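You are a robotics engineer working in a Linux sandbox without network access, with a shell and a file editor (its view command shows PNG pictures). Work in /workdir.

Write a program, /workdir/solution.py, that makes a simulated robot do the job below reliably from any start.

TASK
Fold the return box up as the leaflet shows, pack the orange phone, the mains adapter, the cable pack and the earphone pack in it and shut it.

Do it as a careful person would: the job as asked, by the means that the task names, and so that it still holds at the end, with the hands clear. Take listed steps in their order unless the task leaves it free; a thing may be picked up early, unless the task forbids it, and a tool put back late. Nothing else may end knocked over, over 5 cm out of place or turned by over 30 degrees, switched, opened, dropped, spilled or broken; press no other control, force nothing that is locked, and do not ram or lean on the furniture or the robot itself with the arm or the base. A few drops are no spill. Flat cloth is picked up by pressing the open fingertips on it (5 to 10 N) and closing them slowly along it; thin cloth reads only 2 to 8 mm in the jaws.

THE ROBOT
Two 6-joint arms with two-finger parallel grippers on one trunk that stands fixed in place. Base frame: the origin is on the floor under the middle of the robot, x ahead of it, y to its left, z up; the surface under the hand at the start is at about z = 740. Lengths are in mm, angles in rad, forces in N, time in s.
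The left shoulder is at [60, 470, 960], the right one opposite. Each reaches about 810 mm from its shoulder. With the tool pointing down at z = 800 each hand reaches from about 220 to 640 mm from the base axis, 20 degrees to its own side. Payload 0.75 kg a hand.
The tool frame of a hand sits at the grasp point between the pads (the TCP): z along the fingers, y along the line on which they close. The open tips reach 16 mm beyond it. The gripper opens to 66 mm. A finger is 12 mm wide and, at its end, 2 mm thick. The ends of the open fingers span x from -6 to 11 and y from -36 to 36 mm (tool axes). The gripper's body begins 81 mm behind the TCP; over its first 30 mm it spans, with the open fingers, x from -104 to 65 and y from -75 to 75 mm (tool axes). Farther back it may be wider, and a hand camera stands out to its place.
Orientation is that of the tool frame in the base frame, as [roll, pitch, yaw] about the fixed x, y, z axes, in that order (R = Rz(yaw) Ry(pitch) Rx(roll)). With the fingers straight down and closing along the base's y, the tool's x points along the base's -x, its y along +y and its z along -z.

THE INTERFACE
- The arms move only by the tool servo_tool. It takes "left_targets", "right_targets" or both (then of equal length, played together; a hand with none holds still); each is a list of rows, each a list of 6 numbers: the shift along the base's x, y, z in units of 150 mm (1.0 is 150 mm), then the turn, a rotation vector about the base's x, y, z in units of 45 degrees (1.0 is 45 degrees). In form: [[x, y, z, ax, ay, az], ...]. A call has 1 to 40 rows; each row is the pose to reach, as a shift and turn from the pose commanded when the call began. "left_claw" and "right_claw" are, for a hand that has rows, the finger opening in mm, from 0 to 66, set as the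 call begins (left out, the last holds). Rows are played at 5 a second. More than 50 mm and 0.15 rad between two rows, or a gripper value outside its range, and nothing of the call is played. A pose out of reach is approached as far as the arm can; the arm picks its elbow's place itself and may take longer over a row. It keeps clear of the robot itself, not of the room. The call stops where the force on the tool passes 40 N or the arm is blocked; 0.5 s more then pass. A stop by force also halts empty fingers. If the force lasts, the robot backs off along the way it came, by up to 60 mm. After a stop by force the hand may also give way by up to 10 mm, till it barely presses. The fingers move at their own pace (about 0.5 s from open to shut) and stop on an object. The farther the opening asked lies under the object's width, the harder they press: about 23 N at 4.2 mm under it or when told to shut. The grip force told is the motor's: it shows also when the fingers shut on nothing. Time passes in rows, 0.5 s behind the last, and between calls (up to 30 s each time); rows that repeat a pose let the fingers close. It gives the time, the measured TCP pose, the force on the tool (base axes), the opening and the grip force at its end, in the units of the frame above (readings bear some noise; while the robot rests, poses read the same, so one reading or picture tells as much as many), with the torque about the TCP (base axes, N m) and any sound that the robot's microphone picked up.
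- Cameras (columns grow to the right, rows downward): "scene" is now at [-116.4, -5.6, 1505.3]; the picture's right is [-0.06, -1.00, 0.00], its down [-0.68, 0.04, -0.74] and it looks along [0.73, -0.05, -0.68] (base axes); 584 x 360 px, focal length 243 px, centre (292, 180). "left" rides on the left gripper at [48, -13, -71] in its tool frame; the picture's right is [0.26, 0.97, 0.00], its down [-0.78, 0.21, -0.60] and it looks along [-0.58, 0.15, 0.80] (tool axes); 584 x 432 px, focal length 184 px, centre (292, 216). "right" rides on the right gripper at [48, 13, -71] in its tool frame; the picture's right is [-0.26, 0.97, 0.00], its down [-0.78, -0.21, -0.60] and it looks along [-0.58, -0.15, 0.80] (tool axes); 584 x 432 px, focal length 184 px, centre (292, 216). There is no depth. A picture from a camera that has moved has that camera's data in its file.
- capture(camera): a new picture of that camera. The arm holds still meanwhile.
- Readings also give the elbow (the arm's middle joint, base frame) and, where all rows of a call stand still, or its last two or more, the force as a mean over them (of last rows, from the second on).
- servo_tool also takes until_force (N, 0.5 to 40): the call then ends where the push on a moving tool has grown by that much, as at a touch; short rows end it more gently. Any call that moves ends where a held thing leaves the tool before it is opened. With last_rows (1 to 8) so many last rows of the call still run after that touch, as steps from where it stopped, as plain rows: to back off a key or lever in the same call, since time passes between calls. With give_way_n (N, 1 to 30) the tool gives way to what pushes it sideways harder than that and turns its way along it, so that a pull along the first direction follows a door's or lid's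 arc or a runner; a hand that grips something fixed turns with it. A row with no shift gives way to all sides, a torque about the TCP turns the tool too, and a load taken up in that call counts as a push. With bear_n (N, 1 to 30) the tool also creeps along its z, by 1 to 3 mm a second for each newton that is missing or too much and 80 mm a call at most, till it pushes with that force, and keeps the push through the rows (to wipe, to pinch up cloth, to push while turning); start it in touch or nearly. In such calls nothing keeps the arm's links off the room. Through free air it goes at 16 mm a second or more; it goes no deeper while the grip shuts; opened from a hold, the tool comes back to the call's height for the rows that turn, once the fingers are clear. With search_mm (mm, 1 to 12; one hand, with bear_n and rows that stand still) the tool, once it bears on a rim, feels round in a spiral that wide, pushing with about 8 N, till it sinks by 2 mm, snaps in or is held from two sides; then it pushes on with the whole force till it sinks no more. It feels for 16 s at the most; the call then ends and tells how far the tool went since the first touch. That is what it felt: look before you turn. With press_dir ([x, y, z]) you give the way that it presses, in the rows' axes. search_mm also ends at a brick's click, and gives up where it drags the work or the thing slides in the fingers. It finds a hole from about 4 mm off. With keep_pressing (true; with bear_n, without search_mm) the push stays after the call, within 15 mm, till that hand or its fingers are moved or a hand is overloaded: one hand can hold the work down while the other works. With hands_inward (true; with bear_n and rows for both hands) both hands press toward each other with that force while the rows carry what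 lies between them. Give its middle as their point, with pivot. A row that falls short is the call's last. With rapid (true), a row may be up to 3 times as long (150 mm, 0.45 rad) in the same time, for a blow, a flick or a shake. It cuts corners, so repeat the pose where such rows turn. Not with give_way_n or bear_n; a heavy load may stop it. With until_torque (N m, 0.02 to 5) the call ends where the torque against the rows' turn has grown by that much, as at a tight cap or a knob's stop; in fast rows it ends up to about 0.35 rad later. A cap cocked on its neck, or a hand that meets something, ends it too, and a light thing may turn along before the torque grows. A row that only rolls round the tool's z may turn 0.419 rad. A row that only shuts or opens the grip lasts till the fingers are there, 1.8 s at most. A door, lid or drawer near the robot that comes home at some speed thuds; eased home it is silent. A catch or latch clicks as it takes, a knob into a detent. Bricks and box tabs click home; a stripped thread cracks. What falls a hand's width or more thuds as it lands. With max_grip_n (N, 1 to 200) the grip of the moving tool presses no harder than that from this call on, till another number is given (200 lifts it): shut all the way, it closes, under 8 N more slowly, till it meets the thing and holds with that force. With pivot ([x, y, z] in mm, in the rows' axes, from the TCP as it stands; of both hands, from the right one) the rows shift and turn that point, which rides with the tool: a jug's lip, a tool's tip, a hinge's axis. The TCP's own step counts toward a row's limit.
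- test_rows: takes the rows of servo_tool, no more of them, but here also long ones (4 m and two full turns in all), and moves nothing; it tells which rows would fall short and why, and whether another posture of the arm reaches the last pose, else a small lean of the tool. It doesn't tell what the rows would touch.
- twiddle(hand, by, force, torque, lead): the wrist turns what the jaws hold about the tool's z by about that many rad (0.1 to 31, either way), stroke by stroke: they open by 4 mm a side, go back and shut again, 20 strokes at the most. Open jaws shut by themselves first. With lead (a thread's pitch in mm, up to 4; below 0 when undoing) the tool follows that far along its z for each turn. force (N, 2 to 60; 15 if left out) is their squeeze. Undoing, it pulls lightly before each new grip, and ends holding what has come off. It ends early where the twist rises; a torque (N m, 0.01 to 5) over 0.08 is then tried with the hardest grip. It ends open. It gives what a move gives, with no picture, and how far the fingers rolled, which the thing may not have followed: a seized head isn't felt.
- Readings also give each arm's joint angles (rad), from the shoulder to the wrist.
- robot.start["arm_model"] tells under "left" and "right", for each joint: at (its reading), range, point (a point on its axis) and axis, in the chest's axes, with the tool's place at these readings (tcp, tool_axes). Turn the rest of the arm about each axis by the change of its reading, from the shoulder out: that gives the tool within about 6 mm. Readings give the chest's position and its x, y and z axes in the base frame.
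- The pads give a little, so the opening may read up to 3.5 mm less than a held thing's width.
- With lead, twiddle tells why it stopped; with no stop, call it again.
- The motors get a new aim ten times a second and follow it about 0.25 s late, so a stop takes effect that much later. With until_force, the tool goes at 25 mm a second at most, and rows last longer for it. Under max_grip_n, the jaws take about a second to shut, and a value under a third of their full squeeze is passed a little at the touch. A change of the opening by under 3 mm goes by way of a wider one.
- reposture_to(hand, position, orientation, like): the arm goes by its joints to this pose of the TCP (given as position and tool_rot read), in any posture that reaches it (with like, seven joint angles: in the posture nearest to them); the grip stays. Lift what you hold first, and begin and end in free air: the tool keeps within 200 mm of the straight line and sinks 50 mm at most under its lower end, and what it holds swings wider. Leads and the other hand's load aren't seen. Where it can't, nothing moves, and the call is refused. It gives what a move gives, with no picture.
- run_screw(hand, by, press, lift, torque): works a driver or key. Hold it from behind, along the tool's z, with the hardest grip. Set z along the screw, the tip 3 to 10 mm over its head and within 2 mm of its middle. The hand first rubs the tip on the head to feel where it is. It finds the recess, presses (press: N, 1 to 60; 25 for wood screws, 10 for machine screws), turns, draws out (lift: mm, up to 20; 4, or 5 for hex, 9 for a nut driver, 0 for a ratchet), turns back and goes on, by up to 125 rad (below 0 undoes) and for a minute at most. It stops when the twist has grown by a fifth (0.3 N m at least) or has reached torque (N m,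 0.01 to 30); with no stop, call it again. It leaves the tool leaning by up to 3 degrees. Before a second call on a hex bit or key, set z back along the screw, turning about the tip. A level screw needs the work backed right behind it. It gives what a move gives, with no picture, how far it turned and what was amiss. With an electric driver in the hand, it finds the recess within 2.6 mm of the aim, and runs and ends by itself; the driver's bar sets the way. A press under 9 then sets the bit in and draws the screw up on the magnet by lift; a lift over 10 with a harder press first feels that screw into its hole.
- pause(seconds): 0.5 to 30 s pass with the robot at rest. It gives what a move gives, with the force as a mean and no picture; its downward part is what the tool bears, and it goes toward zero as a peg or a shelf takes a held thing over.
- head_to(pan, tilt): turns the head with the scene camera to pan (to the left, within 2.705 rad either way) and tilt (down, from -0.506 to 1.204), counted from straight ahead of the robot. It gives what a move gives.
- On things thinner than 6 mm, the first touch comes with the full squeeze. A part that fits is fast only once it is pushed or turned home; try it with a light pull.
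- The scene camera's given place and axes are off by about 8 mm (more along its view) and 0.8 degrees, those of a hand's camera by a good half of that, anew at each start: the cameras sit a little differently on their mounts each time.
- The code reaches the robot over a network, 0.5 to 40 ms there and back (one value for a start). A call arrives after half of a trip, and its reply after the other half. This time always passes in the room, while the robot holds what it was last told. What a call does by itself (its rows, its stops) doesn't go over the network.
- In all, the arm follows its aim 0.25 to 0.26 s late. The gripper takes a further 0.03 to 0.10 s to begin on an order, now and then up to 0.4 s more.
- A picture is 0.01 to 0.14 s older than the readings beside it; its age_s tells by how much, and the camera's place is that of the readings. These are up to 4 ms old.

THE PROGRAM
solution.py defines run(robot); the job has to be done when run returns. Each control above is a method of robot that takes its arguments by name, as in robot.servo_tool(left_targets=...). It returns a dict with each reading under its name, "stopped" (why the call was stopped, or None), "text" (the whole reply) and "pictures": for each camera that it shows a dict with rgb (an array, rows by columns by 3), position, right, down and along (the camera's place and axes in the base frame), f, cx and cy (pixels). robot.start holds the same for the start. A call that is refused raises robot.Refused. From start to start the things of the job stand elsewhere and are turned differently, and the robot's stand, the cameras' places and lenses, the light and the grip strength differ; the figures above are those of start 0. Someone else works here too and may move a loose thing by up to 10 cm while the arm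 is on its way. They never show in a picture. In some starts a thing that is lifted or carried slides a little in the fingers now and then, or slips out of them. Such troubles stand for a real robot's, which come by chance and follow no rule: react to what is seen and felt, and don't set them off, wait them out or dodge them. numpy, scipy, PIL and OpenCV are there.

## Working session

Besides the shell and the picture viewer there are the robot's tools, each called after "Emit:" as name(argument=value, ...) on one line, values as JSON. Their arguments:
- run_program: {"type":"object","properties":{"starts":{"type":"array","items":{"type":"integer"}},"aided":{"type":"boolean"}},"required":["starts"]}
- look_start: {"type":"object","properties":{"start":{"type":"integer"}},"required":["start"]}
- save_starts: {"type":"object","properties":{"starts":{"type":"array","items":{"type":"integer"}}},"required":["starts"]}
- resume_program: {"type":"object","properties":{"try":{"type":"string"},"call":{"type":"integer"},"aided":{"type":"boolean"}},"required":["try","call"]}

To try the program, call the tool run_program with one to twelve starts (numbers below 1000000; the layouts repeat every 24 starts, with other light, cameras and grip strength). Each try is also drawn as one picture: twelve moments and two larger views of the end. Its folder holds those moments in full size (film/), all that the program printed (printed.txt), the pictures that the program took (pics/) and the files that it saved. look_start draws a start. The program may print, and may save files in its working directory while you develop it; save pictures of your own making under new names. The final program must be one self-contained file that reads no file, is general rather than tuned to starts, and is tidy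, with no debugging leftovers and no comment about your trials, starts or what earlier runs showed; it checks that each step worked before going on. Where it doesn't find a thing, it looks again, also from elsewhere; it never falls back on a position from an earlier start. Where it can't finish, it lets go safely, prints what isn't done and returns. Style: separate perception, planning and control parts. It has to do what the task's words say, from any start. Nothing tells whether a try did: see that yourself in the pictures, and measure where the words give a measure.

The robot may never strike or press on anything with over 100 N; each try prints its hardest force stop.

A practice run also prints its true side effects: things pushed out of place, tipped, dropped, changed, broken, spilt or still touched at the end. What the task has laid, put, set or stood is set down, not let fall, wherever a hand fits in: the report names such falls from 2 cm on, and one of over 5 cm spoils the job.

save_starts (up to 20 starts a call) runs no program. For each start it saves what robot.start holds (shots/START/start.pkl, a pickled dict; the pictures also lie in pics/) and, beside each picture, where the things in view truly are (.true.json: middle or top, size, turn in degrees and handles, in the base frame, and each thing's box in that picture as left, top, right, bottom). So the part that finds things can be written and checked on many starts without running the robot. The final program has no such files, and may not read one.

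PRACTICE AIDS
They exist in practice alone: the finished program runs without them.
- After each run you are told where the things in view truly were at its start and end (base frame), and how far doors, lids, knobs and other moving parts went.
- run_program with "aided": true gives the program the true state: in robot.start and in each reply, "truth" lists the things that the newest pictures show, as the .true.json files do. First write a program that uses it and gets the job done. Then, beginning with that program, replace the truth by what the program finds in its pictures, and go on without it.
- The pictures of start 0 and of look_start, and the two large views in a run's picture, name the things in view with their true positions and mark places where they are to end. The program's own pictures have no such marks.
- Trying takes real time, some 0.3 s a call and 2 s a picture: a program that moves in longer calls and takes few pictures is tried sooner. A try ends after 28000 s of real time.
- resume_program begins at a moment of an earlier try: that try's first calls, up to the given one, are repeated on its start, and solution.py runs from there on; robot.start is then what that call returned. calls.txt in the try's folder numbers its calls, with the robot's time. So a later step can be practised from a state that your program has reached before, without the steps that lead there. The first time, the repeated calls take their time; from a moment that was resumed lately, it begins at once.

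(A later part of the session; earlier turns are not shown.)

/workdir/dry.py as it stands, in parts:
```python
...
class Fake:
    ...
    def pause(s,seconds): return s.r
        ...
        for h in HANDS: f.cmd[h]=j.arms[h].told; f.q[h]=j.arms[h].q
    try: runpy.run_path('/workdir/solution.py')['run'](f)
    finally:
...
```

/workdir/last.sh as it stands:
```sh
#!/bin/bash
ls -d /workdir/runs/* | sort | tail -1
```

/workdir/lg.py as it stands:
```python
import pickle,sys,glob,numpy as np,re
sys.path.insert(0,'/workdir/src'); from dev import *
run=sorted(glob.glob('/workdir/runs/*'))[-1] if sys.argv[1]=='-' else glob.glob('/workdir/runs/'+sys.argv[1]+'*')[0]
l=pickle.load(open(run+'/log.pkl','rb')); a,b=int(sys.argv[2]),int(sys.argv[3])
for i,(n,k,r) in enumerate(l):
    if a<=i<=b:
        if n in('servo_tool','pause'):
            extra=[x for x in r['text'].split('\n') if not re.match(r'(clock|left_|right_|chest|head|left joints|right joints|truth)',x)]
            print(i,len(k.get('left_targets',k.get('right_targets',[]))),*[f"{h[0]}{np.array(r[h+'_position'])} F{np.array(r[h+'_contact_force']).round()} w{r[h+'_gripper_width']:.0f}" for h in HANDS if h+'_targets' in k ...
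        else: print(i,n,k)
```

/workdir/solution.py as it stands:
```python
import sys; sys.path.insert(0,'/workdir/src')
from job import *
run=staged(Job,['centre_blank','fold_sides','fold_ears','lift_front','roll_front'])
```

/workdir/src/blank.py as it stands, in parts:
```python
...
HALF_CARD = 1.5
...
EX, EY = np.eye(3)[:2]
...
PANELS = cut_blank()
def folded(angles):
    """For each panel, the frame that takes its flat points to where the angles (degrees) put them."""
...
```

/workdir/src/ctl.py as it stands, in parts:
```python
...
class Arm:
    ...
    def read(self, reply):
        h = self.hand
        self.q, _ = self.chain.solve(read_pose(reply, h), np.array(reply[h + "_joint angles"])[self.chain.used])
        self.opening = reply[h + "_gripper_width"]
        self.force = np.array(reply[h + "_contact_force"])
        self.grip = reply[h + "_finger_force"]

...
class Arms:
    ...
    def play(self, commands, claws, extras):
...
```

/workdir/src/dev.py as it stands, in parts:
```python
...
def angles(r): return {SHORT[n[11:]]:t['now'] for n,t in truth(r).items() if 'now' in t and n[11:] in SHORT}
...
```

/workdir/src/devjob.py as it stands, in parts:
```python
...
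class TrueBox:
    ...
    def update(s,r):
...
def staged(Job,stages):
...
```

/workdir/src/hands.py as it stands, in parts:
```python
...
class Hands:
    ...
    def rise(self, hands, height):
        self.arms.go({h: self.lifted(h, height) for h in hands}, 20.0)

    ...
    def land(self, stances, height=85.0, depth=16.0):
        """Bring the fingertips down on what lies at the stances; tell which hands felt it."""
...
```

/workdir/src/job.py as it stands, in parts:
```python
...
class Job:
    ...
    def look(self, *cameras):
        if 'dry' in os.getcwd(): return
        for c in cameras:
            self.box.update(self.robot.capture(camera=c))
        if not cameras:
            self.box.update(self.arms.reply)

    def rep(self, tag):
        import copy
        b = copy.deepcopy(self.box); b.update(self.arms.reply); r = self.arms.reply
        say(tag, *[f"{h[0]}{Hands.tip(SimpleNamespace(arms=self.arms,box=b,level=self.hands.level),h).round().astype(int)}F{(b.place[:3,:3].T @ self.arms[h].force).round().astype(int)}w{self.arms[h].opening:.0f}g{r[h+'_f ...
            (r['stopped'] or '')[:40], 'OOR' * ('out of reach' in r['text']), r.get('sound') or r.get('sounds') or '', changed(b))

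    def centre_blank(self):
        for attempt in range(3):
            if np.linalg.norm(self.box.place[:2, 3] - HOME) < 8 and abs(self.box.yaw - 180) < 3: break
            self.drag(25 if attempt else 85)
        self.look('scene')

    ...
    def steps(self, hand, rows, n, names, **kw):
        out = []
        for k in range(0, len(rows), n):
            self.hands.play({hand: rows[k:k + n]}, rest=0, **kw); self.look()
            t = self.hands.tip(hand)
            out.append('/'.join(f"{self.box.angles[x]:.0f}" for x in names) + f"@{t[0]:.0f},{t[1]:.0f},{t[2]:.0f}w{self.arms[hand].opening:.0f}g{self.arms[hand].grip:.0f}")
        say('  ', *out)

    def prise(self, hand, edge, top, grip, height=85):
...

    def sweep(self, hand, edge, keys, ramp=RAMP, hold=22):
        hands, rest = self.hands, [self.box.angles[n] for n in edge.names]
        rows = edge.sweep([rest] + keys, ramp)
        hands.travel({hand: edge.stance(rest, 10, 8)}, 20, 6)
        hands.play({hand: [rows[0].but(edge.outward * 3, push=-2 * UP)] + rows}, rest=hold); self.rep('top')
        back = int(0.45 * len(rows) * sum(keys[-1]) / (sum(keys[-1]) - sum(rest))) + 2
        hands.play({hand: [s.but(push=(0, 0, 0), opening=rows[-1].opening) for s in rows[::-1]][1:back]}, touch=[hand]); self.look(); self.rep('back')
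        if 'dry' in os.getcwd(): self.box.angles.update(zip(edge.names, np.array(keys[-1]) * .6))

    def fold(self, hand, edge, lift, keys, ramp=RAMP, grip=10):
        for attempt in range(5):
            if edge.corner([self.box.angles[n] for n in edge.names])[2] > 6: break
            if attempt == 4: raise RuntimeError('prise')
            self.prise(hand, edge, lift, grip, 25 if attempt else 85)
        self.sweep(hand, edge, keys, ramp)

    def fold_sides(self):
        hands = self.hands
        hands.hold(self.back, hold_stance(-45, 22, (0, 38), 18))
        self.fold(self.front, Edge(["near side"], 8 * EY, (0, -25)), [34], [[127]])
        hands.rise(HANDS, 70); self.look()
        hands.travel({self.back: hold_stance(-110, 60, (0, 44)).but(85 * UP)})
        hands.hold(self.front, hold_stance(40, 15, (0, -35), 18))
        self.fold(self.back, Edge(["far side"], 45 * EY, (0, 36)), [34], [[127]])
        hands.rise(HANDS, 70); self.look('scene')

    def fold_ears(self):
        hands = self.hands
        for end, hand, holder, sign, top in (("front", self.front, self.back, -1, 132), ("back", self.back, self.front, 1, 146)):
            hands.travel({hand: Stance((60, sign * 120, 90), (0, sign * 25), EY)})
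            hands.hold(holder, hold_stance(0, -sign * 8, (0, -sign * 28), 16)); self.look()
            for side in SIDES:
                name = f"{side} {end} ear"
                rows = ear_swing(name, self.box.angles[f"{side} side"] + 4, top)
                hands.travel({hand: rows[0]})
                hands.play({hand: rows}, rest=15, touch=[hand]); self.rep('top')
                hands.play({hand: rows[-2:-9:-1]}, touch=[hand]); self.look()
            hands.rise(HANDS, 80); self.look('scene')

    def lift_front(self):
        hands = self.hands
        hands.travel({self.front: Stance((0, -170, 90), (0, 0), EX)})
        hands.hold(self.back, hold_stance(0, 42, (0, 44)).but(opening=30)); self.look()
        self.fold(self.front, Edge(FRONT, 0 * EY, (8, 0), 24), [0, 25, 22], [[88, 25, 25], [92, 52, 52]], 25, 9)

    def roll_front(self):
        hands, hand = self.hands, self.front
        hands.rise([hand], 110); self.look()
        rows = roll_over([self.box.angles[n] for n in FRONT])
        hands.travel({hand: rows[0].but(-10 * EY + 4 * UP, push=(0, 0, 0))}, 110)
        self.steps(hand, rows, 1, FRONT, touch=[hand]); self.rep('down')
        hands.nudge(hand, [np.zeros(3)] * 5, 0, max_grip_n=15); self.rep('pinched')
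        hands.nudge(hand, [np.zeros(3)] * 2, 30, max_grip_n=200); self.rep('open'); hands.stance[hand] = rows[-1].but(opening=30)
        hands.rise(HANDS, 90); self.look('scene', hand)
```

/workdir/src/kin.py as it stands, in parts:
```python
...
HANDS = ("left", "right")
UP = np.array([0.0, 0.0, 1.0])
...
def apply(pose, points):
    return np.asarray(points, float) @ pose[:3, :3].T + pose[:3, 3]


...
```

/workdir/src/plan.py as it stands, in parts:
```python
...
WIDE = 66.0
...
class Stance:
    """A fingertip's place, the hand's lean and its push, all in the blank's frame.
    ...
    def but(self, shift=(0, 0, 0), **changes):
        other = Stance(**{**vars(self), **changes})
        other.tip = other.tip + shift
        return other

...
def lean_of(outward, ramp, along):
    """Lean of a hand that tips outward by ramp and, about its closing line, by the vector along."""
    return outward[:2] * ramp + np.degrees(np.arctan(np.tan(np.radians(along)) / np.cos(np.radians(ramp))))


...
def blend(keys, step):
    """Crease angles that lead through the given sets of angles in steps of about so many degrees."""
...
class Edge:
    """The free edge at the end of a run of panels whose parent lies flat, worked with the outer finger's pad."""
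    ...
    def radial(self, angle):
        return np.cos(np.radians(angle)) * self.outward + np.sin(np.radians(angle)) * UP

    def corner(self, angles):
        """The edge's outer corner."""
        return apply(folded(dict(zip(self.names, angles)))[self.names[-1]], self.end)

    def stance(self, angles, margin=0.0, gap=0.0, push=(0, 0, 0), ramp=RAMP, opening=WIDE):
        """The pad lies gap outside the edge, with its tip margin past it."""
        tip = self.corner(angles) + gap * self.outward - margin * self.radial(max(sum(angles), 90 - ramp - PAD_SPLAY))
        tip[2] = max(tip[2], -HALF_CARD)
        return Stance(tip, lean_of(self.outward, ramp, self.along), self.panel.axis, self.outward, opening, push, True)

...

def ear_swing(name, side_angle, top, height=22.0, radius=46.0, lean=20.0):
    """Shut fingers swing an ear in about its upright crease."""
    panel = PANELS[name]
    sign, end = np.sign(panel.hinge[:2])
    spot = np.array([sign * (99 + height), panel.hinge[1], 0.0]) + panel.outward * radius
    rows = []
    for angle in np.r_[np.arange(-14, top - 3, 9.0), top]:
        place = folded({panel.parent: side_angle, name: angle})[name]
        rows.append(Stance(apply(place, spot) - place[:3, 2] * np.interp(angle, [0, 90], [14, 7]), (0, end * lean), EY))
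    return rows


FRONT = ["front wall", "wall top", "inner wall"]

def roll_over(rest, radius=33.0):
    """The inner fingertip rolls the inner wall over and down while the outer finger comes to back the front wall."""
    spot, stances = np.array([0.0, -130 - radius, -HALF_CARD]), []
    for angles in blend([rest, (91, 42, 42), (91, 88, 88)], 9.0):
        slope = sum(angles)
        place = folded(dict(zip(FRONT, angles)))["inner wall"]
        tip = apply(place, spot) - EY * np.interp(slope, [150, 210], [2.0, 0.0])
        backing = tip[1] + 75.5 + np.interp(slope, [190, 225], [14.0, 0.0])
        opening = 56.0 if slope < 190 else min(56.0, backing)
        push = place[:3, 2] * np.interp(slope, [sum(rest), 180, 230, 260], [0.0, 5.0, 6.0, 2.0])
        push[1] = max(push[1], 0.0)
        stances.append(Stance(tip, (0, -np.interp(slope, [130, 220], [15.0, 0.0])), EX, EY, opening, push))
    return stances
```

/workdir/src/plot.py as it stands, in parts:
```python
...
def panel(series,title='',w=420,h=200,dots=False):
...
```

```bash
cd /workdir && cat $(./last.sh)/out.txt
```

```text
shut ['left'] l[ 0 -176 -2]F[ 11 -18 24]w43g8 r[-1 41 1]F[ 1 -2 23]w30g0    [385 0 179] NS75 NFE71 NBE79 FS71 FFE75 FBE82
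   2/0/-0@-0,-176,2w40g8 3/2/1@-0,-175,7w38g9 2/8/8@-1,-173,15w38g8 -0/15/16@-0,-169,25w38g8 -0/12/58@-2,-144,45w28g3 -0/1/29@3,-119,51w0g13
waited l[ 3 -118 52]F[ 2 -3 -2]w0g12 r[ 0 41 1]F[-2 3 23]w30g0    [386 -1 178] IW29
let go False l[ 1 -185 37]F[-8 9 -4]w66g0 r[ 0 41 1]F[-1 4 23]w30g0    [386 -1 178]
top l[ 2 -35 40]F[ 1 -2 3]w25g0 r[-1 41 1]F[-1 -6 22]w30g0    [386 -1 178]
back l[ 0 -100 85]F[-10 9 -3]w25g0 r[-1 41 1]F[-1 -6 22]w30g0    [386 -1 178]
== lift_front call 227 clock 340.3 out [386 -1 178.3] WT1 IW30 NS75 NFE71 NBE79 FS71 FFE74 FBE82
   -0/-0/23@0,-160,17w57g0 -0/-0/23@-1,-156,25w57g0 -0/-0/23@-0,-151,36w57g0 -0/-0/23@1,-145,45w57g0 -0/-0/23@1,-138,55w57g0 -0/-0/23@1,-130,61w57g0 -0/-0/23@1,-120,68w57g0 -0/-0/23@2,-112,72w57g0 -0/-0/23@2,-102,75w57g0 -0/-0/23@3,-93,77w57g0 -0/-0/23@3,-83,77w57g0 -0/-0/23@3,-74,76w57g0 -0/-0/23@3,-65,74w57g0 -0/-0/23@4,-58,71w57g0 -0/-0/23@4,-50,66w57g0 -0/-0/23@3,-45,60w57g0 -0/-0/23@2,-39,54w57g0 -0/-0/23@2,-39,49w57g0 -0/-0/23@1,-40,43w53g0 -0/-0/23@1,-39,38w50g0 -0/-0/23@2,-41,33w44g0 -0/-0/23@2,-42,29w39g0 -0/-0/23@1,-43,25w34g0 -0/-0/23@1,-47,21w29g0 -0/-0/23@1,-51,18w27g0 -0/-0/23@0,-55,15w21g0 -0/-0/23@1,-58,14w18g0 -0/-0/23@0,-64,18w12g0
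down l[ 0 -64 18]F[-10 13 -5]w12g0 r[-1 41 1]F[ 1 -3 22]w30g0    [386 -1 178] IW23
pinched l[ 0 -70 18]F[-9 12 -4]w0g0 r[-1 41 1]F[ 2 -2 22]w30g0    [386 -1 178]
open l[ 0 -55 18]F[-10 13 -4]w30g0 r[-1 41 1]F[ 2 -4 23]w30g0    [386 -1 178]
== roll_front call 263 clock 376.1 out [382 -7 178.4] IW23 NS75 NFE71 NBE79 FS71 FFE74 FBE81
```

```bash
cd /workdir && python3 - <<'E'
s=open('src/plan.py').read()
s=s.replace('''def ear_swing(''','''def plough(edge, start, radius, top, ramp=35.0, force=4.0):
    """The outer fingertip slides in under a raised edge and lifts it on an arc about the first crease."""
    hinge = PANELS[edge.names[0]].hinge - HALF_CARD * UP + (edge.end @ edge.panel.axis) * edge.panel.axis
    lean = lean_of(edge.outward, ramp, edge.along)
    way = [(r, 0.0, -2 * edge.outward) for r in np.arange(start, radius, -4.0)]
    way += [(radius, a, edge.radial(a + 90) * force) for a in np.r_[np.arange(0, top - 2, 6.0), top]]
    return [Stance(hinge + r * edge.radial(a), lean, edge.panel.axis, edge.outward, WIDE, push, True) for r, a, push in way]


def ear_swing(''')
open('src/plan.py','w').write(s)
s=open('src/job.py').read()
a=s.index("        self.fold(self.front, Edge(FRONT"); b=s.index("    def roll_front")
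s=s[:a]+'''        hand, edge = self.front, Edge(FRONT, 0 * EY, (8, 0))
        for attempt in range(5):
            if edge.corner([self.box.angles[n] for n in edge.names])[2] > 3: break
            if attempt == 4: raise RuntimeError('prise')
            self.prise(hand, edge, [0, 25, 22], 9, 25 if attempt else 85)

    def raise_front(self):
        hands, hand, edge = self.hands, self.front, Edge(FRONT, 0 * EY, (8, 0))
        rows = plough(edge, 110, 78, 108)
        hands.land({hand: rows[0].but(push=(0, 0, 0))}, 25); self.rep('landed')
        self.steps(hand, rows, 4, FRONT, touch=[hand])
        hands.play({hand: rows[-1:]}, rest=15); self.rep('top')
        hands.play({hand: [s.but(push=(0, 0, 0)) for s in rows[:-12:-1]]}, touch=[hand]); self.look(); self.rep('back')
        hands.go({hand: hands.stance[hand].but(-25 * EY + 20 * UP)})
        if 'dry' in os.getcwd(): self.box.angles.update(zip(FRONT, (55, 15, 20)))

'''+s[b:]
open('src/job.py','w').write(s)
s=open('solution.py').read()
s=s.replace("'lift_front',","'lift_front','raise_front',")
open('solution.py','w').write(s)
E
python3 dry.py 0 2>&1 | tail -30
```

```text
resume at call 187
call 1 gap 7 ['lift_front']
left min [ 0.6  0.3  1.2 -0.   0.4 -1. ] max [0.9 0.8 2.1 1.4 1.2 0.9] last [ 0.9  0.6  1.2 -0.   1.2  0.9] minabs q4 0.39
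right min [ 0.7  0.4  1.4  0.4  0.5 -2.4] max [ 0.7  0.8  2.   1.7  0.9 -1. ] last [ 0.7  0.4  1.9  1.3  0.6 -1.9] minabs q4 0.45
98 calls
```

Emit:
resume_program(try="037_start0", call=187, aided=true)

```text
start 0: the program ran to its end; ended at 380 s after 86 calls; force stops 1, the hardest at 40 N; side effects: none; picture: runs/043_start0/film.png
truly, at the start (base frame, mm): return box middle [408.0, 26.0, 741.0], turned 165.0 degrees; orange phone middle [404.0, 377.0, 748.0], turned 114.0 degrees; return box inside top [408.0, 24.0, 743.0], turned 165.0 degrees; mains adapter middle [635.0, 276.0, 751.0], turned 11.0 degrees; cable pack middle [383.0, -351.0, 750.0], turned -24.0 degrees; earphone pack middle [629.0, -350.0, 749.0], turned 174.0 degrees; return box right front ear middle [314.0, 154.0, 741.0], turned to -0.0 degrees (shut 90.0, open 0.0); return box right side middle [288.0, 57.0, 741.0], turned to 0.0 degrees (shut 90.0, open 0.0); return box front wall middle [433.0, 122.0, 741.0], turned to -0.0 degrees (shut 90.0, open 0.0); return box wall top middle [440.0, 149.0, 741.0], turned to -0.0 degrees (shut 90.0, open 0.0); return box inner wall middle [447.0, 175.0, 741.0], turned to -0.0 degrees (shut 90.0, open 0.0); return box lid middle [359.0, -160.0, 741.0], turned to -0.0 degrees (shut 90.0, open 0.0); return box right lid wing middle [249.0, -134.0, 741.0], turned to 0.0 degrees (shut 90.0, open 0.0); return box lid flap middle [337.0, -246.0, 741.0], turned to 0.0 degrees (shut 90.0, open 0.0); return box right back ear middle [264.0, -38.0, 741.0], turned to 0.0 degrees (shut 90.0, open 0.0); return box back wall middle [383.0, -70.0, 741.0], turned to -0.0 degrees (shut 90.0, open 0.0)
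truly, at the end (base frame, mm): return box middle [387.0, -33.0, 741.0], turned 176.0 degrees; orange phone middle [404.0, 377.0, 748.0], turned 114.0 degrees; return box inside top [386.0, -34.0, 743.0], turned 176.0 degrees; mains adapter middle [635.0, 276.0, 751.0], turned 11.0 degrees; cable pack middle [384.0, -362.0, 750.0], turned -11.0 degrees; earphone pack middle [629.0, -350.0, 749.0], turned 174.0 degrees; return box inner wall middle [394.0, 67.0, 812.0], turned to 15.6 degrees (shut 90.0, open 0.0); return box wall top middle [394.0, 71.0, 785.0], turned to 29.2 degrees (shut 90.0, open 0.0); return box front wall middle [393.0, 56.0, 761.0], turned to 53.6 degrees (shut 90.0, open 0.0); return box left front ear middle [468.0, 38.0, 772.0], turned to 78.5 degrees (shut 90.0, open 0.0); return box right front ear middle [316.0, 49.0, 772.0], turned to 78.6 degrees (shut 90.0, open 0.0); return box left back ear middle [458.0, -113.0, 771.0], turned to 81.3 degrees (shut 90.0, open 0.0); return box left side middle [491.0, -41.0, 766.0], turned to 77.5 degrees (shut 90.0, open 0.0); return box back wall middle [379.0, -131.0, 742.0], turned to 0.0 degrees (shut 90.0, open 0.0); return box right side middle [283.0, -25.0, 766.0], turned to 77.7 degrees (shut 90.0, open 0.0); return box lid middle [372.0, -224.0, 742.0], turned to -0.0 degrees (shut 90.0, open 0.0)
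truly, parts that move: return box right front ear turns from 90 (shut) to 0 (open) degrees: -0 at the start, -0 to 120.6 on the way, 78.6 at the end; return box right side turns from 90 (shut) to 0 (open) degrees: 0 at the start, 0 to 81.6 on the way, 77.7 at the end; return box front wall turns from 90 (shut) to 0 (open) degrees: -0 at the start, -0 to 95.6 on the way, 53.6 at the end; return box wall top turns from 90 (shut) to 0 (open) degrees: -0 at the start, -0 to 55.4 on the way, 29.2 at the end; return box inner wall turns from 90 (shut) to 0 (open) degrees: -0 at the start, -0 to 32.8 on the way, 15.6 at the end; return box lid turns from 90 (shut) to 0 (open) degrees: -0 at the start, -0.2 to -0 on the way, -0 at the end; return box right lid wing turns from 90 (shut) to 0 (open) degrees: 0 at the start, 0 to 0 on the way, 0 at the end; return box lid flap turns from 90 (shut) to 0 (open) degrees: 0 at the start, 0 to 0 on the way, 0 at the end
```

```bash
cd /workdir && cat $(./last.sh)/out.txt
```

```text
shut ['left'] l[ -2 -176 -2]F[ 15 -23 24]w47g8 r[-2 41 1]F[ 2 0 23]w30g1    [384 0 179] NS75 NFE71 NBE79 FS71 FFE75 FBE82
   1/-0/-0@-1,-175,1w48g9 3/2/2@-2,-175,8w46g9 3/6/6@-2,-174,15w45g8 1/14/14@-2,-170,23w45g8 12/27/26@-1,-143,38w30g2 16/43/26@-0,-126,44w4g2
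waited l[ 0 -126 45]F[ 2 -8 0]w3g8 r[-2 41 1]F[ 2 8 24]w30g0    [385 -1 178] FW18 WT44 IW24
let go True l[ -1 -182 39]F[-8 8 -6]w66g0 r[-2 41 1]F[ 0 6 22]w30g0    [385 -1 178] FW5 WT21 IW11
== lift_front call 223 clock 323.0 out [385 -1 178.1] FW5 WT21 IW11 NS75 NFE71 NBE79 FS71 FFE74 FBE82
landed l[ 0 -183 -1]F[10 -8 12]w66g0 r[-2 41 1]F[ 1 5 21]w30g0    [385 -1 178]
   5/21/11@3,-170,-1w66g0 5/21/11@2,-155,-2w66g0 10/24/11@0,-146,24w66g1 26/30/14@1,-131,50w66g0 51/32/15@2,-102,71w66g0 73/32/15@2,-71,79w66g1 90/32/15@2,-48,75w66g0
top l[ 2 -45 74]F[ 5 -7 4]w66g0 r[-2 41 1]F[-2 0 22]w30g0    [385 -1 178] FW92 WT32 IW15 NS72 NFE102 FFE102
back l[ -1 -127 57]F[-4 3 2]w66g0 r[-2 41 1]F[ 2 -2 20]w30g0    [385 -1 178] FW50 WT21 IW11 NFE73 FFE75
== raise_front call 242 clock 349.4 out [385 -1 178.1] FW50 WT21 IW11 NS72 NFE73 NBE79 FS72 FFE75 FBE82
   50/22/11@1,-117,76w56g0 56/22/11@0,-108,79w56g0 60/23/11@1,-99,81w56g0 66/23/11@1,-91,83w56g0 71/24/12@1,-82,82w56g0 76/25/12@2,-75,80w56g0 82/25/12@2,-67,79w56g0 86/27/13@2,-59,76w56g0 90/30/15@2,-53,74w56g0 94/33/17@1,-46,70w56g0 95/38/21@1,-42,65w56g0 96/40/24@1,-40,62w55g0 96/42/26@1,-39,60w54g0 96/44/28@1,-39,58w51g0 95/46/29@1,-38,56w47g0 95/47/30@1,-38,55w42g0 95/48/30@1,-39,55w39g0 94/49/30@0,-37,56w32g0 94/49/32@0,-37,55w29g0 94/49/33@0,-37,54w26g0 94/50/32@-0,-37,54w22g2 94/52/30@-0,-38,54w19g4 93/53/30@-1,-42,54w13g0
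down l[ -1 -42 54]F[-3 12 10]w13g0 r[ 0 41 2]F[-5 -9 5]w29g0    [390 -8 176] FW93 WT53 IW30 NS81 NFE117 FS81 FFE117
pinched l[ -3 -51 54]F[4 2 8]w0g17 r[ 0 41 2]F[-5 -7 5]w29g0    [390 -8 176] FW90 WT55 NFE108 FFE109
open l[ -7 -43 55]F[3 0 9]w30g0 r[ 0 41 2]F[-6 -7 7]w29g0    [390 -8 176] FW93 WT53 IW28
== roll_front call 273 clock 379.6 out [387 -33 175.9] FW54 WT29 IW16 NS78 NFE79 NBE79 FS78 FFE78 FBE81
```

```bash
cd /workdir && python3 lg.py 043 74 82 | cut -c1-330; python3 - <<'E'
s=open('/workdir/src/plan.py').read()
a=s.index("def roll_over")
s=s[:a]+'''def roll_over(rest, radius=32.0, wall=80.0):
    """The inner fingertip rolls the inner wall over and down while the outer finger backs the front wall.

    The front wall stays short of upright till the end: further in, it would lever the ears under the inner wall.
    """
    spot, rim, stances = np.array([0.0, -130 - radius, -HALF_CARD]), np.array([0.0, -123.0, -HALF_CARD]), []
    for angles in blend([rest, (wall, 25, 25), (wall, 55, 55), (wall + 3, 80, 80), (88, 88, 86)], 8.0):
        slope, places = sum(angles), folded(dict(zip(FRONT, angles)))
        tip = apply(places["inner wall"], spot) - EY * np.interp(slope, [150, 210], [2.0, 0.0])
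        lean = np.interp(slope, [195, 255], [22.0, 0.0])
        closing = np.array([0.0, np.cos(np.radians(lean)), np.sin(np.radians(lean))])
        backing = (tip - apply(places["front wall"], rim)) @ closing + np.interp(slope, [150, 185], [16.0, 0.0])
        opening = 52.0 if slope < 150 else float(np.clip(4 * np.round(backing / 4), 16, 52))
        push = places["inner wall"][:3, 2] * np.interp(slope, [140, 180, 230, 260], [1.0, 5.0, 6.0, 2.0])
        push[1] = max(push[1], 0.0)
        stances.append(Stance(tip, (0, -lean), EX, EY, opening, push))
    return stances
'''
open('/workdir/src/plan.py','w').write(s)
s=open('/workdir/src/job.py').read()
s=s.replace("""self.steps(hand, rows, 1, FRONT, touch=[hand]); self.rep('down')""","""self.steps(hand, rows, 1, FRONT + ['near front ear', 'near side'], touch=[hand]); self.rep('down')""")
s=s.replace("hands.rise([hand], 110); self.look()","self.look()").replace("push=(0, 0, 0))}, 110)","push=(0, 0, 0))}, 80)")
open('/workdir/src/job.py','w').write(s)
E
echo "043 raise_front" > from.txt; python3 dry.py 0 | tail; cat /tmp/dry/out.txt | cut -c1-1500
```

```text
74 1 l[392.5  54.2 812.9] F[-17.  21.  22.] w42 r[388.9 -49.8 762.3] F[ 1.  2. 24.] w30 
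75 1 l[392.5  52.2 813.5] F[1. 0. 5.] w39 r[389.2 -50.1 763.3] F[-1. -3.  5.] w30 stops so far: 1, the hardest at 40 N stopped in row 1 (left hand): the force on the tool passed its limit at 40 N (the readings are from after the stop); the commanded pose is now the measured one
76 1 l[394.7  44.7 813.8] F[-9.  6. 15.] w32 r[388.9 -52.9 763.7] F[8. 9. 4.] w29 stops so far: 1, the hardest at 40 N
77 1 l[395.8  41.5 812.6] F[-14.  14.  18.] w29 r[389.  -54.2 763.6] F[8. 8. 5.] w29 stops so far: 1, the hardest at 40 N
78 1 l[396.   39.7 811.9] F[-17.  14.  21.] w26 r[389.1 -54.6 763.6] F[7. 7. 5.] w29 stops so far: 1, the hardest at 40 N
79 1 l[396.1  37.9 811.8] F[-0. -6. 24.] w22 r[389.1 -54.7 763.6] F[8. 8. 5.] w29 stops so far: 1, the hardest at 40 N
80 1 l[396.5  37.6 812. ] F[  1. -11.  16.] w19 r[388.7 -54.9 763.5] F[6. 9. 6.] w29 stops so far: 1, the hardest at 40 N
81 1 l[396.9  38.4 812. ] F[  2. -12.  10.] w13 r[388.6 -55.  763.6] F[6. 8. 5.] w29 stops so far: 1, the hardest at 40 N
82 5 l[399.2  40.6 813. ] F[-5. -1.  8.] w0 stops so far: 1, the hardest at 40 N
resume at call 242
left min [ 0.6  0.3  1.2 -0.   0.5 -0.1] max [0.9 0.8 2.  0.9 1.2 0.9] last [ 0.9  0.6  1.2 -0.   1.2  0.9] minabs q4 0.51
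right min [ 0.7  0.4  1.8  1.2  0.5 -2.2] max [ 0.7  0.8  1.9  1.5  0.6 -1.8] last [ 0.7  0.4  1.8  1.2  0.6 -1.8] minabs q4 0.49
30 calls
   50/21/11/73/72@1,-114,73w52g0 50/21/11/73/72@2,-106,76w52g0 50/21/11/73/72@2,-97,78w52g0 50/21/11/73/72@3,-88,79w52g0 50/21/11/73/72@3,-79,79w52g0 50/21/11/73/72@3,-71,78w52g0 50/21/11/73/72@3,-63,76w52g0 50/21/11/73/72@2,-59,73w52g0 50/21/11/73/72@2,-56,70w52g0 50/21/11/73/72@3,-53,65w52g0 50/21/11/73/72@3,-51,60w48g0 50/21/11/73/72@3,-50,55w44g0 50/21/11/73/72@4,-50,49w44g0 50/21/11/73/72@3,-51,43w36g0 50/21/11/73/72@4,-50,39w36g0 50/21/11/73/72@5,-51,34w32g0 50/21/11/73/72@5,-51,30w32g0 50/21/11/73/72@4,-52,26w32g0 50/21/11/73/72@4,-54,23w28g0 50/21/11/73/72@4,-56,20w28g0 50/21/11/73/72@3,-57,18w24g0 50/21/11/73/72@3,-60,16w24g0 50/21/11/73/72@3,-61,15w20g0 50/21/11/73/72@2,-62,14w16g0 50/21/11/73/72@-0,-65,22w16g0
down l[ 0 -65 22]F[-8 7 -6]w16g0 r[ 8 61 -34]F[ 2 -2 20]w30g0    [385 -1 178] FW50 WT21 IW11 NS72 NFE73 NBE79 FS72 FFE75 FBE82
pinched l[ 0 -73 22]F[-8 7 -6]w0g0 r[ 8 61 -34]F[ 2 -2 20]w30g0    [385 -1 178]
open l[ 0 -58 22]F[-8 7 -6]w30g0 r[ 8 61 -34]F[ 2 -2 20]w30g0    [385 -1 178]
== roll_front call 272 clock 349.4 out [385 -1 178.1] FW50 WT21 IW11 NS72 NFE73 NBE79 FS72 FFE75 FBE82
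```

Emit:
resume_program(try="043_start0", call=242, aided=true)

```text
start 0: the program ran to its end; ended at 386 s after 32 calls; force stops 0; side effects: rb box inner is still touched; picture: runs/044_start0/film.png
truly, at the start (base frame, mm): return box middle [408.0, 26.0, 741.0], turned 165.0 degrees; orange phone middle [404.0, 377.0, 748.0], turned 114.0 degrees; return box inside top [408.0, 24.0, 743.0], turned 165.0 degrees; mains adapter middle [635.0, 276.0, 751.0], turned 11.0 degrees; cable pack middle [383.0, -351.0, 750.0], turned -24.0 degrees; earphone pack middle [629.0, -350.0, 749.0], turned 174.0 degrees; return box right front ear middle [314.0, 154.0, 741.0], turned to -0.0 degrees (shut 90.0, open 0.0); return box right side middle [288.0, 57.0, 741.0], turned to 0.0 degrees (shut 90.0, open 0.0); return box front wall middle [433.0, 122.0, 741.0], turned to -0.0 degrees (shut 90.0, open 0.0); return box wall top middle [440.0, 149.0, 741.0], turned to -0.0 degrees (shut 90.0, open 0.0); return box inner wall middle [447.0, 175.0, 741.0], turned to -0.0 degrees (shut 90.0, open 0.0); return box lid middle [359.0, -160.0, 741.0], turned to -0.0 degrees (shut 90.0, open 0.0); return box right lid wing middle [249.0, -134.0, 741.0], turned to 0.0 degrees (shut 90.0, open 0.0); return box lid flap middle [337.0, -246.0, 741.0], turned to 0.0 degrees (shut 90.0, open 0.0); return box right back ear middle [264.0, -38.0, 741.0], turned to 0.0 degrees (shut 90.0, open 0.0); return box back wall middle [383.0, -70.0, 741.0], turned to -0.0 degrees (shut 90.0, open 0.0)
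truly, at the end (base frame, mm): return box middle [386.0, -30.0, 741.0], turned 177.0 degrees; orange phone middle [404.0, 377.0, 748.0], turned 114.0 degrees; return box inside top [385.0, -31.0, 743.0], turned 177.0 degrees; mains adapter middle [635.0, 276.0, 751.0], turned 11.0 degrees; cable pack middle [384.0, -361.0, 750.0], turned -13.0 degrees; earphone pack middle [629.0, -350.0, 749.0], turned 174.0 degrees; return box inner wall middle [390.0, 50.0, 813.0], turned to 18.7 degrees (shut 90.0, open 0.0); return box wall top middle [390.0, 64.0, 789.0], turned to 39.7 degrees (shut 90.0, open 0.0); return box front wall middle [390.0, 55.0, 764.0], turned to 65.1 degrees (shut 90.0, open 0.0); return box left front ear middle [465.0, 41.0, 772.0], turned to 82.6 degrees (shut 90.0, open 0.0); return box right front ear middle [314.0, 48.0, 771.0], turned to 82.8 degrees (shut 90.0, open 0.0); return box left back ear middle [459.0, -109.0, 771.0], turned to 81.3 degrees (shut 90.0, open 0.0); return box back wall middle [381.0, -128.0, 742.0], turned to 0.0 degrees (shut 90.0, open 0.0); return box left side middle [490.0, -35.0, 766.0], turned to 77.8 degrees (shut 90.0, open 0.0); return box right side middle [282.0, -24.0, 766.0], turned to 78.1 degrees (shut 90.0, open 0.0); return box lid middle [376.0, -222.0, 742.0], turned to -0.0 degrees (shut 90.0, open 0.0)
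truly, parts that move: return box right front ear turns from 90 (shut) to 0 (open) degrees: -0 at the start, -0 to 116.4 on the way, 82.8 at the end; return box right side turns from 90 (shut) to 0 (open) degrees: 0 at the start, 0 to 85 on the way, 78.1 at the end; return box front wall turns from 90 (shut) to 0 (open) degrees: -0 at the start, -0 to 94.5 on the way, 65.1 at the end; return box wall top turns from 90 (shut) to 0 (open) degrees: -0 at the start, -0 to 64.7 on the way, 39.7 at the end; return box inner wall turns from 90 (shut) to 0 (open) degrees: -0 at the start, -0 to 36.6 on the way, 18.7 at the end; return box lid turns from 90 (shut) to 0 (open) degrees: -0 at the start, -0 to -0 on the way, -0 at the end; return box right lid wing turns from 90 (shut) to 0 (open) degrees: 0 at the start, 0 to 0 on the way, 0 at the end; return box lid flap turns from 90 (shut) to 0 (open) degrees: 0 at the start, 0 to 0 on the way, 0 at the end
```

```bash
cd /workdir && cat $(./last.sh)/out.txt
```

```text
   50/22/11/73/72@1,-116,76w52g0 55/22/11/75/71@1,-108,78w52g0 60/22/11/77/70@2,-100,81w52g0 67/23/11/80/70@1,-90,82w52g0 72/24/11/83/70@0,-81,82w52g0 77/24/11/85/70@0,-74,82w52g0 82/27/13/86/70@0,-64,80w52g0 84/28/14/89/70@-1,-60,79w52g0 86/31/16/93/70@-1,-56,76w52g0 88/33/17/97/71@-1,-53,72w52g1 92/33/17/103/72@-1,-50,68w48g0 90/42/23/105/74@-1,-48,63w44g1 92/42/23/108/75@-0,-45,63w44g2 93/46/24/111/77@-0,-43,59w37g3 94/47/24/113/78@-1,-41,58w37g1 94/51/25/114/80@-1,-41,56w33g2 94/52/26/115/80@-1,-41,55w33g2 94/53/26/115/81@-1,-41,54w33g1 93/54/28/115/81@-1,-42,54w31g7 93/54/29/115/82@-1,-42,53w30g5 93/51/36/115/82@-0,-42,52w29g10 93/52/37/115/83@-0,-42,51w29g10 93/53/36/116/83@-1,-45,51w25g11 92/58/31/116/84@-2,-49,51w19g7 92/60/29/116/84@-2,-49,51w19g6
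down l[ -2 -49 51]F[-1 5 28]w19g6 r[-2 41 1]F[ 0 -3 21]w30g0    [386 -2 178] FW92 WT60 IW29 NS84 NFE116 NBE79 FS84 FFE116 FBE81
pinched l[ -2 -51 50]F[ 0 4 27]w17g12 r[-2 41 1]F[ 0 -2 21]w30g0    [386 -2 178] WT65 IW24
open l[ -4 -45 54]F[ 2 -3 2]w29g0 r[-2 41 1]F[ 2 -2 22]w30g0  OOR  [386 -2 178] WT58 IW27 NFE98 FFE98
== roll_front call 274 clock 386.0 out [385 -30 177.2] FW65 WT40 IW19 NS78 NFE83 NBE79 FS78 FFE83 FBE81
```

```bash
cd /workdir && python3 - <<'E'
s=open('src/job.py').read()
s=s.replace("def sweep(self, hand, edge, keys, ramp=RAMP, hold=22):","def sweep(self, hand, edge, keys, ramp=RAMP, hold=30):")
s=s.replace("""+ rows}, rest=hold); self.rep('top')""","""+ rows}, rest=3); self.rep('top'); self.wait(hold); self.rep('held')""")
s=s.replace("def fold(self, hand, edge, lift, keys, ramp=RAMP, grip=10):","def fold(self, hand, edge, lift, keys, ramp=RAMP, grip=10, hold=30):")
s=s.replace("self.sweep(hand, edge, keys, ramp)","self.sweep(hand, edge, keys, ramp, hold)")
s=s.replace("(0, 36)), [34], [[127]])","(0, 36)), [34], [[127]], hold=60)")
s=s.replace("    def centre_blank(self):","""    def wait(self, seconds):
        while seconds > 0:
            self.arms.reply = self.robot.pause(seconds=min(seconds, 30)); seconds -= 30
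        for h in HANDS: self.arms[h].read(self.arms.reply)

    def centre_blank(self):""")
s=s.replace("""hands.play({hand: rows}, rest=15, touch=[hand]); self.rep('top')""","""hands.play({hand: rows}, rest=2, touch=[hand]); self.rep('top'); self.wait(10 if side == 'near' else 30)""")
s=s.replace("-1, 132), (","-1, 120), (").replace("1, 146)):","1, 135)):")
open('src/job.py','w').write(s)
open('solution.py','w').write("""import sys; sys.path.insert(0,'/workdir/src')
from job import *
run=staged(Job,['centre_blank','fold_sides','fold_ears'])
""")
E
echo "026 centre_blank" > from.txt; python3 dry.py 0 | tail
```

```text
call 103 gap 19 ['fold_ears']
call 104 gap 26 ['fold_ears']
call 107 gap 28 ['fold_ears']
call 129 gap 8 ['fold_ears']
call 130 gap 13 ['fold_ears']
call 133 gap 20 ['fold_ears']
call 134 gap 26 ['fold_ears']
left min [ 0.6  0.2  1.   0.2  0.3 -1.8] max [ 1.1  0.9  2.1  1.2  1.1 -0.6] last [ 0.8  0.5  1.6  0.5  0.7 -1.1] minabs q4 0.27
right min [ 0.5  0.3  0.8  0.3  0.4 -1.9] max [ 0.9  1.1  2.1  1.2  1.1 -0.9] last [ 0.7  0.6  1.3  0.4  0.9 -1. ] minabs q4 0.37
135 calls
```

Emit:
resume_program(try="026_start0", call=30, aided=true)

```text
start 0: the program ran to its end; ended at 446 s after 179 calls; force stops 0; side effects: none; picture: runs/045_start0/film.png
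truly, at the start (base frame, mm): return box middle [408.0, 26.0, 741.0], turned 165.0 degrees; orange phone middle [404.0, 377.0, 748.0], turned 114.0 degrees; return box inside top [408.0, 24.0, 743.0], turned 165.0 degrees; mains adapter middle [635.0, 276.0, 751.0], turned 11.0 degrees; cable pack middle [383.0, -351.0, 750.0], turned -24.0 degrees; earphone pack middle [629.0, -350.0, 749.0], turned 174.0 degrees; return box right front ear middle [314.0, 154.0, 741.0], turned to -0.0 degrees (shut 90.0, open 0.0); return box right side middle [288.0, 57.0, 741.0], turned to 0.0 degrees (shut 90.0, open 0.0); return box front wall middle [433.0, 122.0, 741.0], turned to -0.0 degrees (shut 90.0, open 0.0); return box wall top middle [440.0, 149.0, 741.0], turned to -0.0 degrees (shut 90.0, open 0.0); return box inner wall middle [447.0, 175.0, 741.0], turned to -0.0 degrees (shut 90.0, open 0.0); return box lid middle [359.0, -160.0, 741.0], turned to -0.0 degrees (shut 90.0, open 0.0); return box right lid wing middle [249.0, -134.0, 741.0], turned to 0.0 degrees (shut 90.0, open 0.0); return box lid flap middle [337.0, -246.0, 741.0], turned to 0.0 degrees (shut 90.0, open 0.0); return box right back ear middle [264.0, -38.0, 741.0], turned to 0.0 degrees (shut 90.0, open 0.0); return box back wall middle [383.0, -70.0, 741.0], turned to -0.0 degrees (shut 90.0, open 0.0)
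truly, at the end (base frame, mm): return box middle [387.0, -5.0, 742.0], turned 180.0 degrees; orange phone middle [404.0, 377.0, 748.0], turned 114.0 degrees; return box inside top [387.0, -7.0, 743.0], turned 180.0 degrees; cable pack middle [383.0, -351.0, 750.0], turned -24.0 degrees; earphone pack middle [629.0, -350.0, 749.0], turned 174.0 degrees; return box left back ear middle [466.0, -80.0, 773.0], turned to 81.8 degrees (shut 90.0, open 0.0); return box back wall middle [386.0, -104.0, 742.0], turned to 0.0 degrees (shut 90.0, open 0.0); return box left side middle [492.0, -5.0, 765.0], turned to 74.0 degrees (shut 90.0, open 0.0); return box left front ear middle [466.0, 74.0, 773.0], turned to 73.5 degrees (shut 90.0, open 0.0); return box right back ear middle [311.0, -81.0, 769.0], turned to 79.6 degrees (shut 90.0, open 0.0); return box right side middle [284.0, -5.0, 766.0], turned to 82.1 degrees (shut 90.0, open 0.0); return box right front ear middle [312.0, 75.0, 770.0], turned to 72.1 degrees (shut 90.0, open 0.0); return box front wall middle [387.0, 94.0, 742.0], turned to 0.1 degrees (shut 90.0, open 0.0); return box left lid wing middle [499.0, -200.0, 742.0], turned to 0.3 degrees (shut 90.0, open 0.0); return box lid middle [386.0, -197.0, 742.0], turned to -0.0 degrees (shut 90.0, open 0.0); return box wall top middle [387.0, 122.0, 742.0], turned to -0.0 degrees (shut 90.0, open 0.0)
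truly, parts that move: return box right front ear turns from 90 (shut) to 0 (open) degrees: -0 at the start, -8.3 to 122.7 on the way, 72.1 at the end; return box right side turns from 90 (shut) to 0 (open) degrees: 0 at the start, 0 to 138.5 on the way, 82.1 at the end; return box front wall turns from 90 (shut) to 0 (open) degrees: -0 at the start, -0 to 0.3 on the way, 0.1 at the end; return box wall top turns from 90 (shut) to 0 (open) degrees: -0 at the start, -0 to 0.1 on the way, -0 at the end; return box inner wall turns from 90 (shut) to 0 (open) degrees: -0 at the start, -0 to -0 on the way, -0 at the end; return box lid turns from 90 (shut) to 0 (open) degrees: -0 at the start, -0.2 to -0 on the way, -0 at the end; return box right lid wing turns from 90 (shut) to 0 (open) degrees: 0 at the start, 0 to 0.1 on the way, 0.1 at the end; return box lid flap turns from 90 (shut) to 0 (open) degrees: 0 at the start, 0 to 0.3 on the way, 0.3 at the end
```

```bash
cd /workdir && cat $(./last.sh)/out.txt
```

```text
shut [] l[150 8 -7]F[ 17 -24 19]w61g9 r[-44 22 1]F[ 0 -3 23]w66g0    [400 3 180]
   0@149,5,-5w57g8 0@148,5,-4w53g9 13@146,3,9w51g9 0@104,6,28w28g0 0@87,5,33w0g6
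waited l[86 6 35]F[ 0 -1 -6]w0g6 r[-43 21 1]F[-14 -7 23]w64g0    [400 1 180]
let go False l[158 8 29]F[-5 12 -4]w66g0 r[-43 21 1]F[-12 -6 22]w64g0    [400 0 180]
shut [] l[149 9 -7]F[ 15 -21 18]w59g8 r[-43 21 1]F[-9 -2 24]w64g0    [399 0 180]
   0@149,9,-6w57g9 0@148,7,-3w53g6 0@111,5,25w34g0 0@90,6,33w0g18 0@89,5,35w0g18
waited l[88 6 36]F[ 0 -1 -6]w0g18 r[-43 21 1]F[-7 -1 23]w64g0    [399 -0 181]
let go False l[157 10 32]F[-5 10 -7]w66g0 r[-43 21 1]F[-7 -2 24]w64g0    [399 -0 181]
shut [] l[148 10 -6]F[ 13 -20 18]w54g9 r[-43 21 1]F[-6 1 24]w64g0    [398 -1 181]
   0@148,9,-5w50g8 0@148,9,-4w44g7 14@146,9,9w42g8 59@124,11,31w35g3 80@107,9,34w19g0
waited l[100 8 36]F[ 6 -4 0]w4g8 r[-43 21 1]F[-7 0 25]w64g0    [399 -2 181] NS91
let go True l[161 8 30]F[-5 12 -6]w66g0 r[-43 21 1]F[-7 0 24]w64g0    [399 -2 181] NS47
top l[68 4 32]F[ 11 -10 5]w66g0 r[-43 22 1]F[-3 1 24]w66g0    [399 -2 181] NS136 NFE-2 NBE-2
held l[66 4 30]F[ 4 -2 5]w66g0 r[-43 22 1]F[-2 1 26]w65g0    [399 -2 181] NS138 NFE-8 NBE-8
back l[118 9 36]F[-7 12 -5]w66g0 r[-44 22 1]F[ 5 4 28]w66g0    [399 -2 181] NS82 NFE-1 NBE-1
shut ['right'] l[40 15 1]F[ 0 3 28]w66g0 r[-145 43 -1]F[-18 -6 3]w31g8    [394 -9 180]
   19@-143,44,14w23g7 45@-132,43,30w12g5 62@-120,43,33w6g8 68@-115,43,35w4g8 75@-109,43,36w3g9
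waited l[39 15 1]F[ 7 3 28]w66g0 r[-107 42 37]F[-9 -1 -2]w3g9    [395 -9 180] FS78
let go True l[39 15 1]F[ 6 4 28]w66g0 r[-155 44 29]F[17 10 3]w66g0    [395 -9 181] FS41
top l[39 15 1]F[-1 8 26]w66g0 r[-70 43 32]F[-12 -7 -5]w66g0    [395 -8 181] FS133
held l[39 15 1]F[ 4 2 27]w66g0 r[-68 42 38]F[-2 0 0]w66g0    [396 -7 180] FS131
back l[40 15 1]F[ 2 0 25]w66g0 r[-121 46 34]F[13 8 2]w66g0    [396 -7 180] FS79
== fold_sides call 156 clock 284.7 out [393 -1 179.7] NS82 FS79
top l[ 59 -54 24]F[ 8 -10 3]w0g17 r[0 9 1]F[-3 -7 23]w66g0    [393 -1 180] NFE122
top l[-60 -53 27]F[ 11 -12 2]w0g16 r[1 8 1]F[-2 -4 23]w66g0    [393 -2 180] NS80 NFE72 FFE123
top l[-2 -7 1]F[-3 7 22]w66g0 r[62 44 26]F[5 9 3]w0g17    [391 -13 180] NS87 NBE134 FS74 FFE74
top l[-2 -6 1]F[-2 6 23]w66g0 r[-68 47 29]F[12 10 3]w0g17    [391 -12 180] NS82 NBE80 FS79 FBE136
== fold_ears call 209 clock 446.2 out [387 -5 179.8] NS82 NFE72 NBE80 FS74 FFE74 FBE82
```

```bash
cd /workdir && python3 - <<'E'
s=open('src/job.py').read()
s=s.replace("hold=30):","hold=4):").replace(", hold=60)",")").replace("self.wait(10 if side == 'near' else 30)","self.wait(3)")
s=s.replace("-1, 120), (","-1, 132), (").replace("1, 135)):","1, 146)):")
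open('src/job.py','w').write(s)
s=open('src/plan.py').read()
s=s.replace("radius=32.0, wall=80.0","radius=39.0")
s=s.replace("[rest, (wall, 25, 25), (wall, 55, 55), (wall + 3, 80, 80), (88, 88, 86)]","[rest, (86, 28, 15), (88, 37, 23), (78, 51, 39), (74, 62, 56), (80, 80, 78), (88, 88, 86)]")
s=s.replace("tip = apply(places[\"inner wall\"], spot)","tip = apply(places[\"inner wall\"], spot + EY * np.interp(slope, [190, 250], [0.0, 7.0]))")
s=s.replace("[140, 180, 230, 260], [1.0, 5.0, 6.0, 2.0]","[140, 180, 230, 260], [1.0, 4.0, 5.0, 2.0]")
open('src/plan.py','w').write(s)
open('solution.py','w').write("""import sys; sys.path.insert(0,'/workdir/src')
from job import *
run=staged(Job,['centre_blank','fold_sides','fold_ears','lift_front','raise_front','roll_front'])
""")
E
echo "043 raise_front" > from.txt; python3 dry.py 0 | tail -4
```

```text
resume at call 242
left min [ 0.6  0.3  1.2 -0.   0.5 -0.1] max [0.9 0.8 2.  0.9 1.2 0.9] last [ 0.9  0.6  1.2 -0.   1.2  0.9] minabs q4 0.51
right min [ 0.7  0.4  1.8  1.2  0.5 -2.2] max [ 0.7  0.8  1.9  1.5  0.6 -1.8] last [ 0.7  0.4  1.8  1.2  0.6 -1.8] minabs q4 0.49
36 calls
```

Emit:
resume_program(try="043_start0", call=242, aided=true)

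```text
start 0: the program ran to its end; ended at 385 s after 38 calls; force stops 0; side effects: none; picture: runs/046_start0/film.png
truly, at the start (base frame, mm): return box middle [408.0, 26.0, 741.0], turned 165.0 degrees; orange phone middle [404.0, 377.0, 748.0], turned 114.0 degrees; return box inside top [408.0, 24.0, 743.0], turned 165.0 degrees; mains adapter middle [635.0, 276.0, 751.0], turned 11.0 degrees; cable pack middle [383.0, -351.0, 750.0], turned -24.0 degrees; earphone pack middle [629.0, -350.0, 749.0], turned 174.0 degrees; return box right front ear middle [314.0, 154.0, 741.0], turned to -0.0 degrees (shut 90.0, open 0.0); return box right side middle [288.0, 57.0, 741.0], turned to 0.0 degrees (shut 90.0, open 0.0); return box front wall middle [433.0, 122.0, 741.0], turned to -0.0 degrees (shut 90.0, open 0.0); return box wall top middle [440.0, 149.0, 741.0], turned to -0.0 degrees (shut 90.0, open 0.0); return box inner wall middle [447.0, 175.0, 741.0], turned to -0.0 degrees (shut 90.0, open 0.0); return box lid middle [359.0, -160.0, 741.0], turned to -0.0 degrees (shut 90.0, open 0.0); return box right lid wing middle [249.0, -134.0, 741.0], turned to 0.0 degrees (shut 90.0, open 0.0); return box lid flap middle [337.0, -246.0, 741.0], turned to 0.0 degrees (shut 90.0, open 0.0); return box right back ear middle [264.0, -38.0, 741.0], turned to 0.0 degrees (shut 90.0, open 0.0); return box back wall middle [383.0, -70.0, 741.0], turned to -0.0 degrees (shut 90.0, open 0.0)
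truly, at the end (base frame, mm): return box middle [388.0, -13.0, 741.0], turned 176.0 degrees; orange phone middle [404.0, 377.0, 748.0], turned 114.0 degrees; return box inside top [388.0, -15.0, 743.0], turned 176.0 degrees; mains adapter middle [635.0, 276.0, 751.0], turned 11.0 degrees; cable pack middle [383.0, -351.0, 750.0], turned -24.0 degrees; earphone pack middle [629.0, -350.0, 749.0], turned 174.0 degrees; return box inner wall middle [395.0, 72.0, 802.0], turned to 32.9 degrees (shut 90.0, open 0.0); return box wall top middle [396.0, 91.0, 783.0], turned to 54.2 degrees (shut 90.0, open 0.0); return box front wall middle [395.0, 76.0, 761.0], turned to 50.9 degrees (shut 90.0, open 0.0); return box left front ear middle [471.0, 58.0, 772.0], turned to 77.4 degrees (shut 90.0, open 0.0); return box right front ear middle [318.0, 69.0, 772.0], turned to 77.5 degrees (shut 90.0, open 0.0); return box left back ear middle [460.0, -94.0, 771.0], turned to 81.3 degrees (shut 90.0, open 0.0); return box right back ear middle [305.0, -83.0, 771.0], turned to 78.6 degrees (shut 90.0, open 0.0); return box back wall middle [381.0, -112.0, 742.0], turned to 0.1 degrees (shut 90.0, open 0.0); return box left side middle [493.0, -21.0, 766.0], turned to 77.5 degrees (shut 90.0, open 0.0); return box right side middle [285.0, -5.0, 766.0], turned to 77.6 degrees (shut 90.0, open 0.0)
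truly, parts that move: return box right front ear turns from 90 (shut) to 0 (open) degrees: -0 at the start, -0 to 106.3 on the way, 77.5 at the end; return box right side turns from 90 (shut) to 0 (open) degrees: 0 at the start, 0 to 90 on the way, 77.6 at the end; return box front wall turns from 90 (shut) to 0 (open) degrees: -0 at the start, -0 to 90.9 on the way, 50.9 at the end; return box wall top turns from 90 (shut) to 0 (open) degrees: -0 at the start, -0 to 96 on the way, 54.2 at the end; return box inner wall turns from 90 (shut) to 0 (open) degrees: -0 at the start, -0 to 63.5 on the way, 32.9 at the end; return box lid turns from 90 (shut) to 0 (open) degrees: -0 at the start, -0.1 to -0 on the way, -0.1 at the end; return box right lid wing turns from 90 (shut) to 0 (open) degrees: 0 at the start, 0 to 0 on the way, 0 at the end; return box lid flap turns from 90 (shut) to 0 (open) degrees: 0 at the start, 0 to 0 on the way, 0 at the end
```

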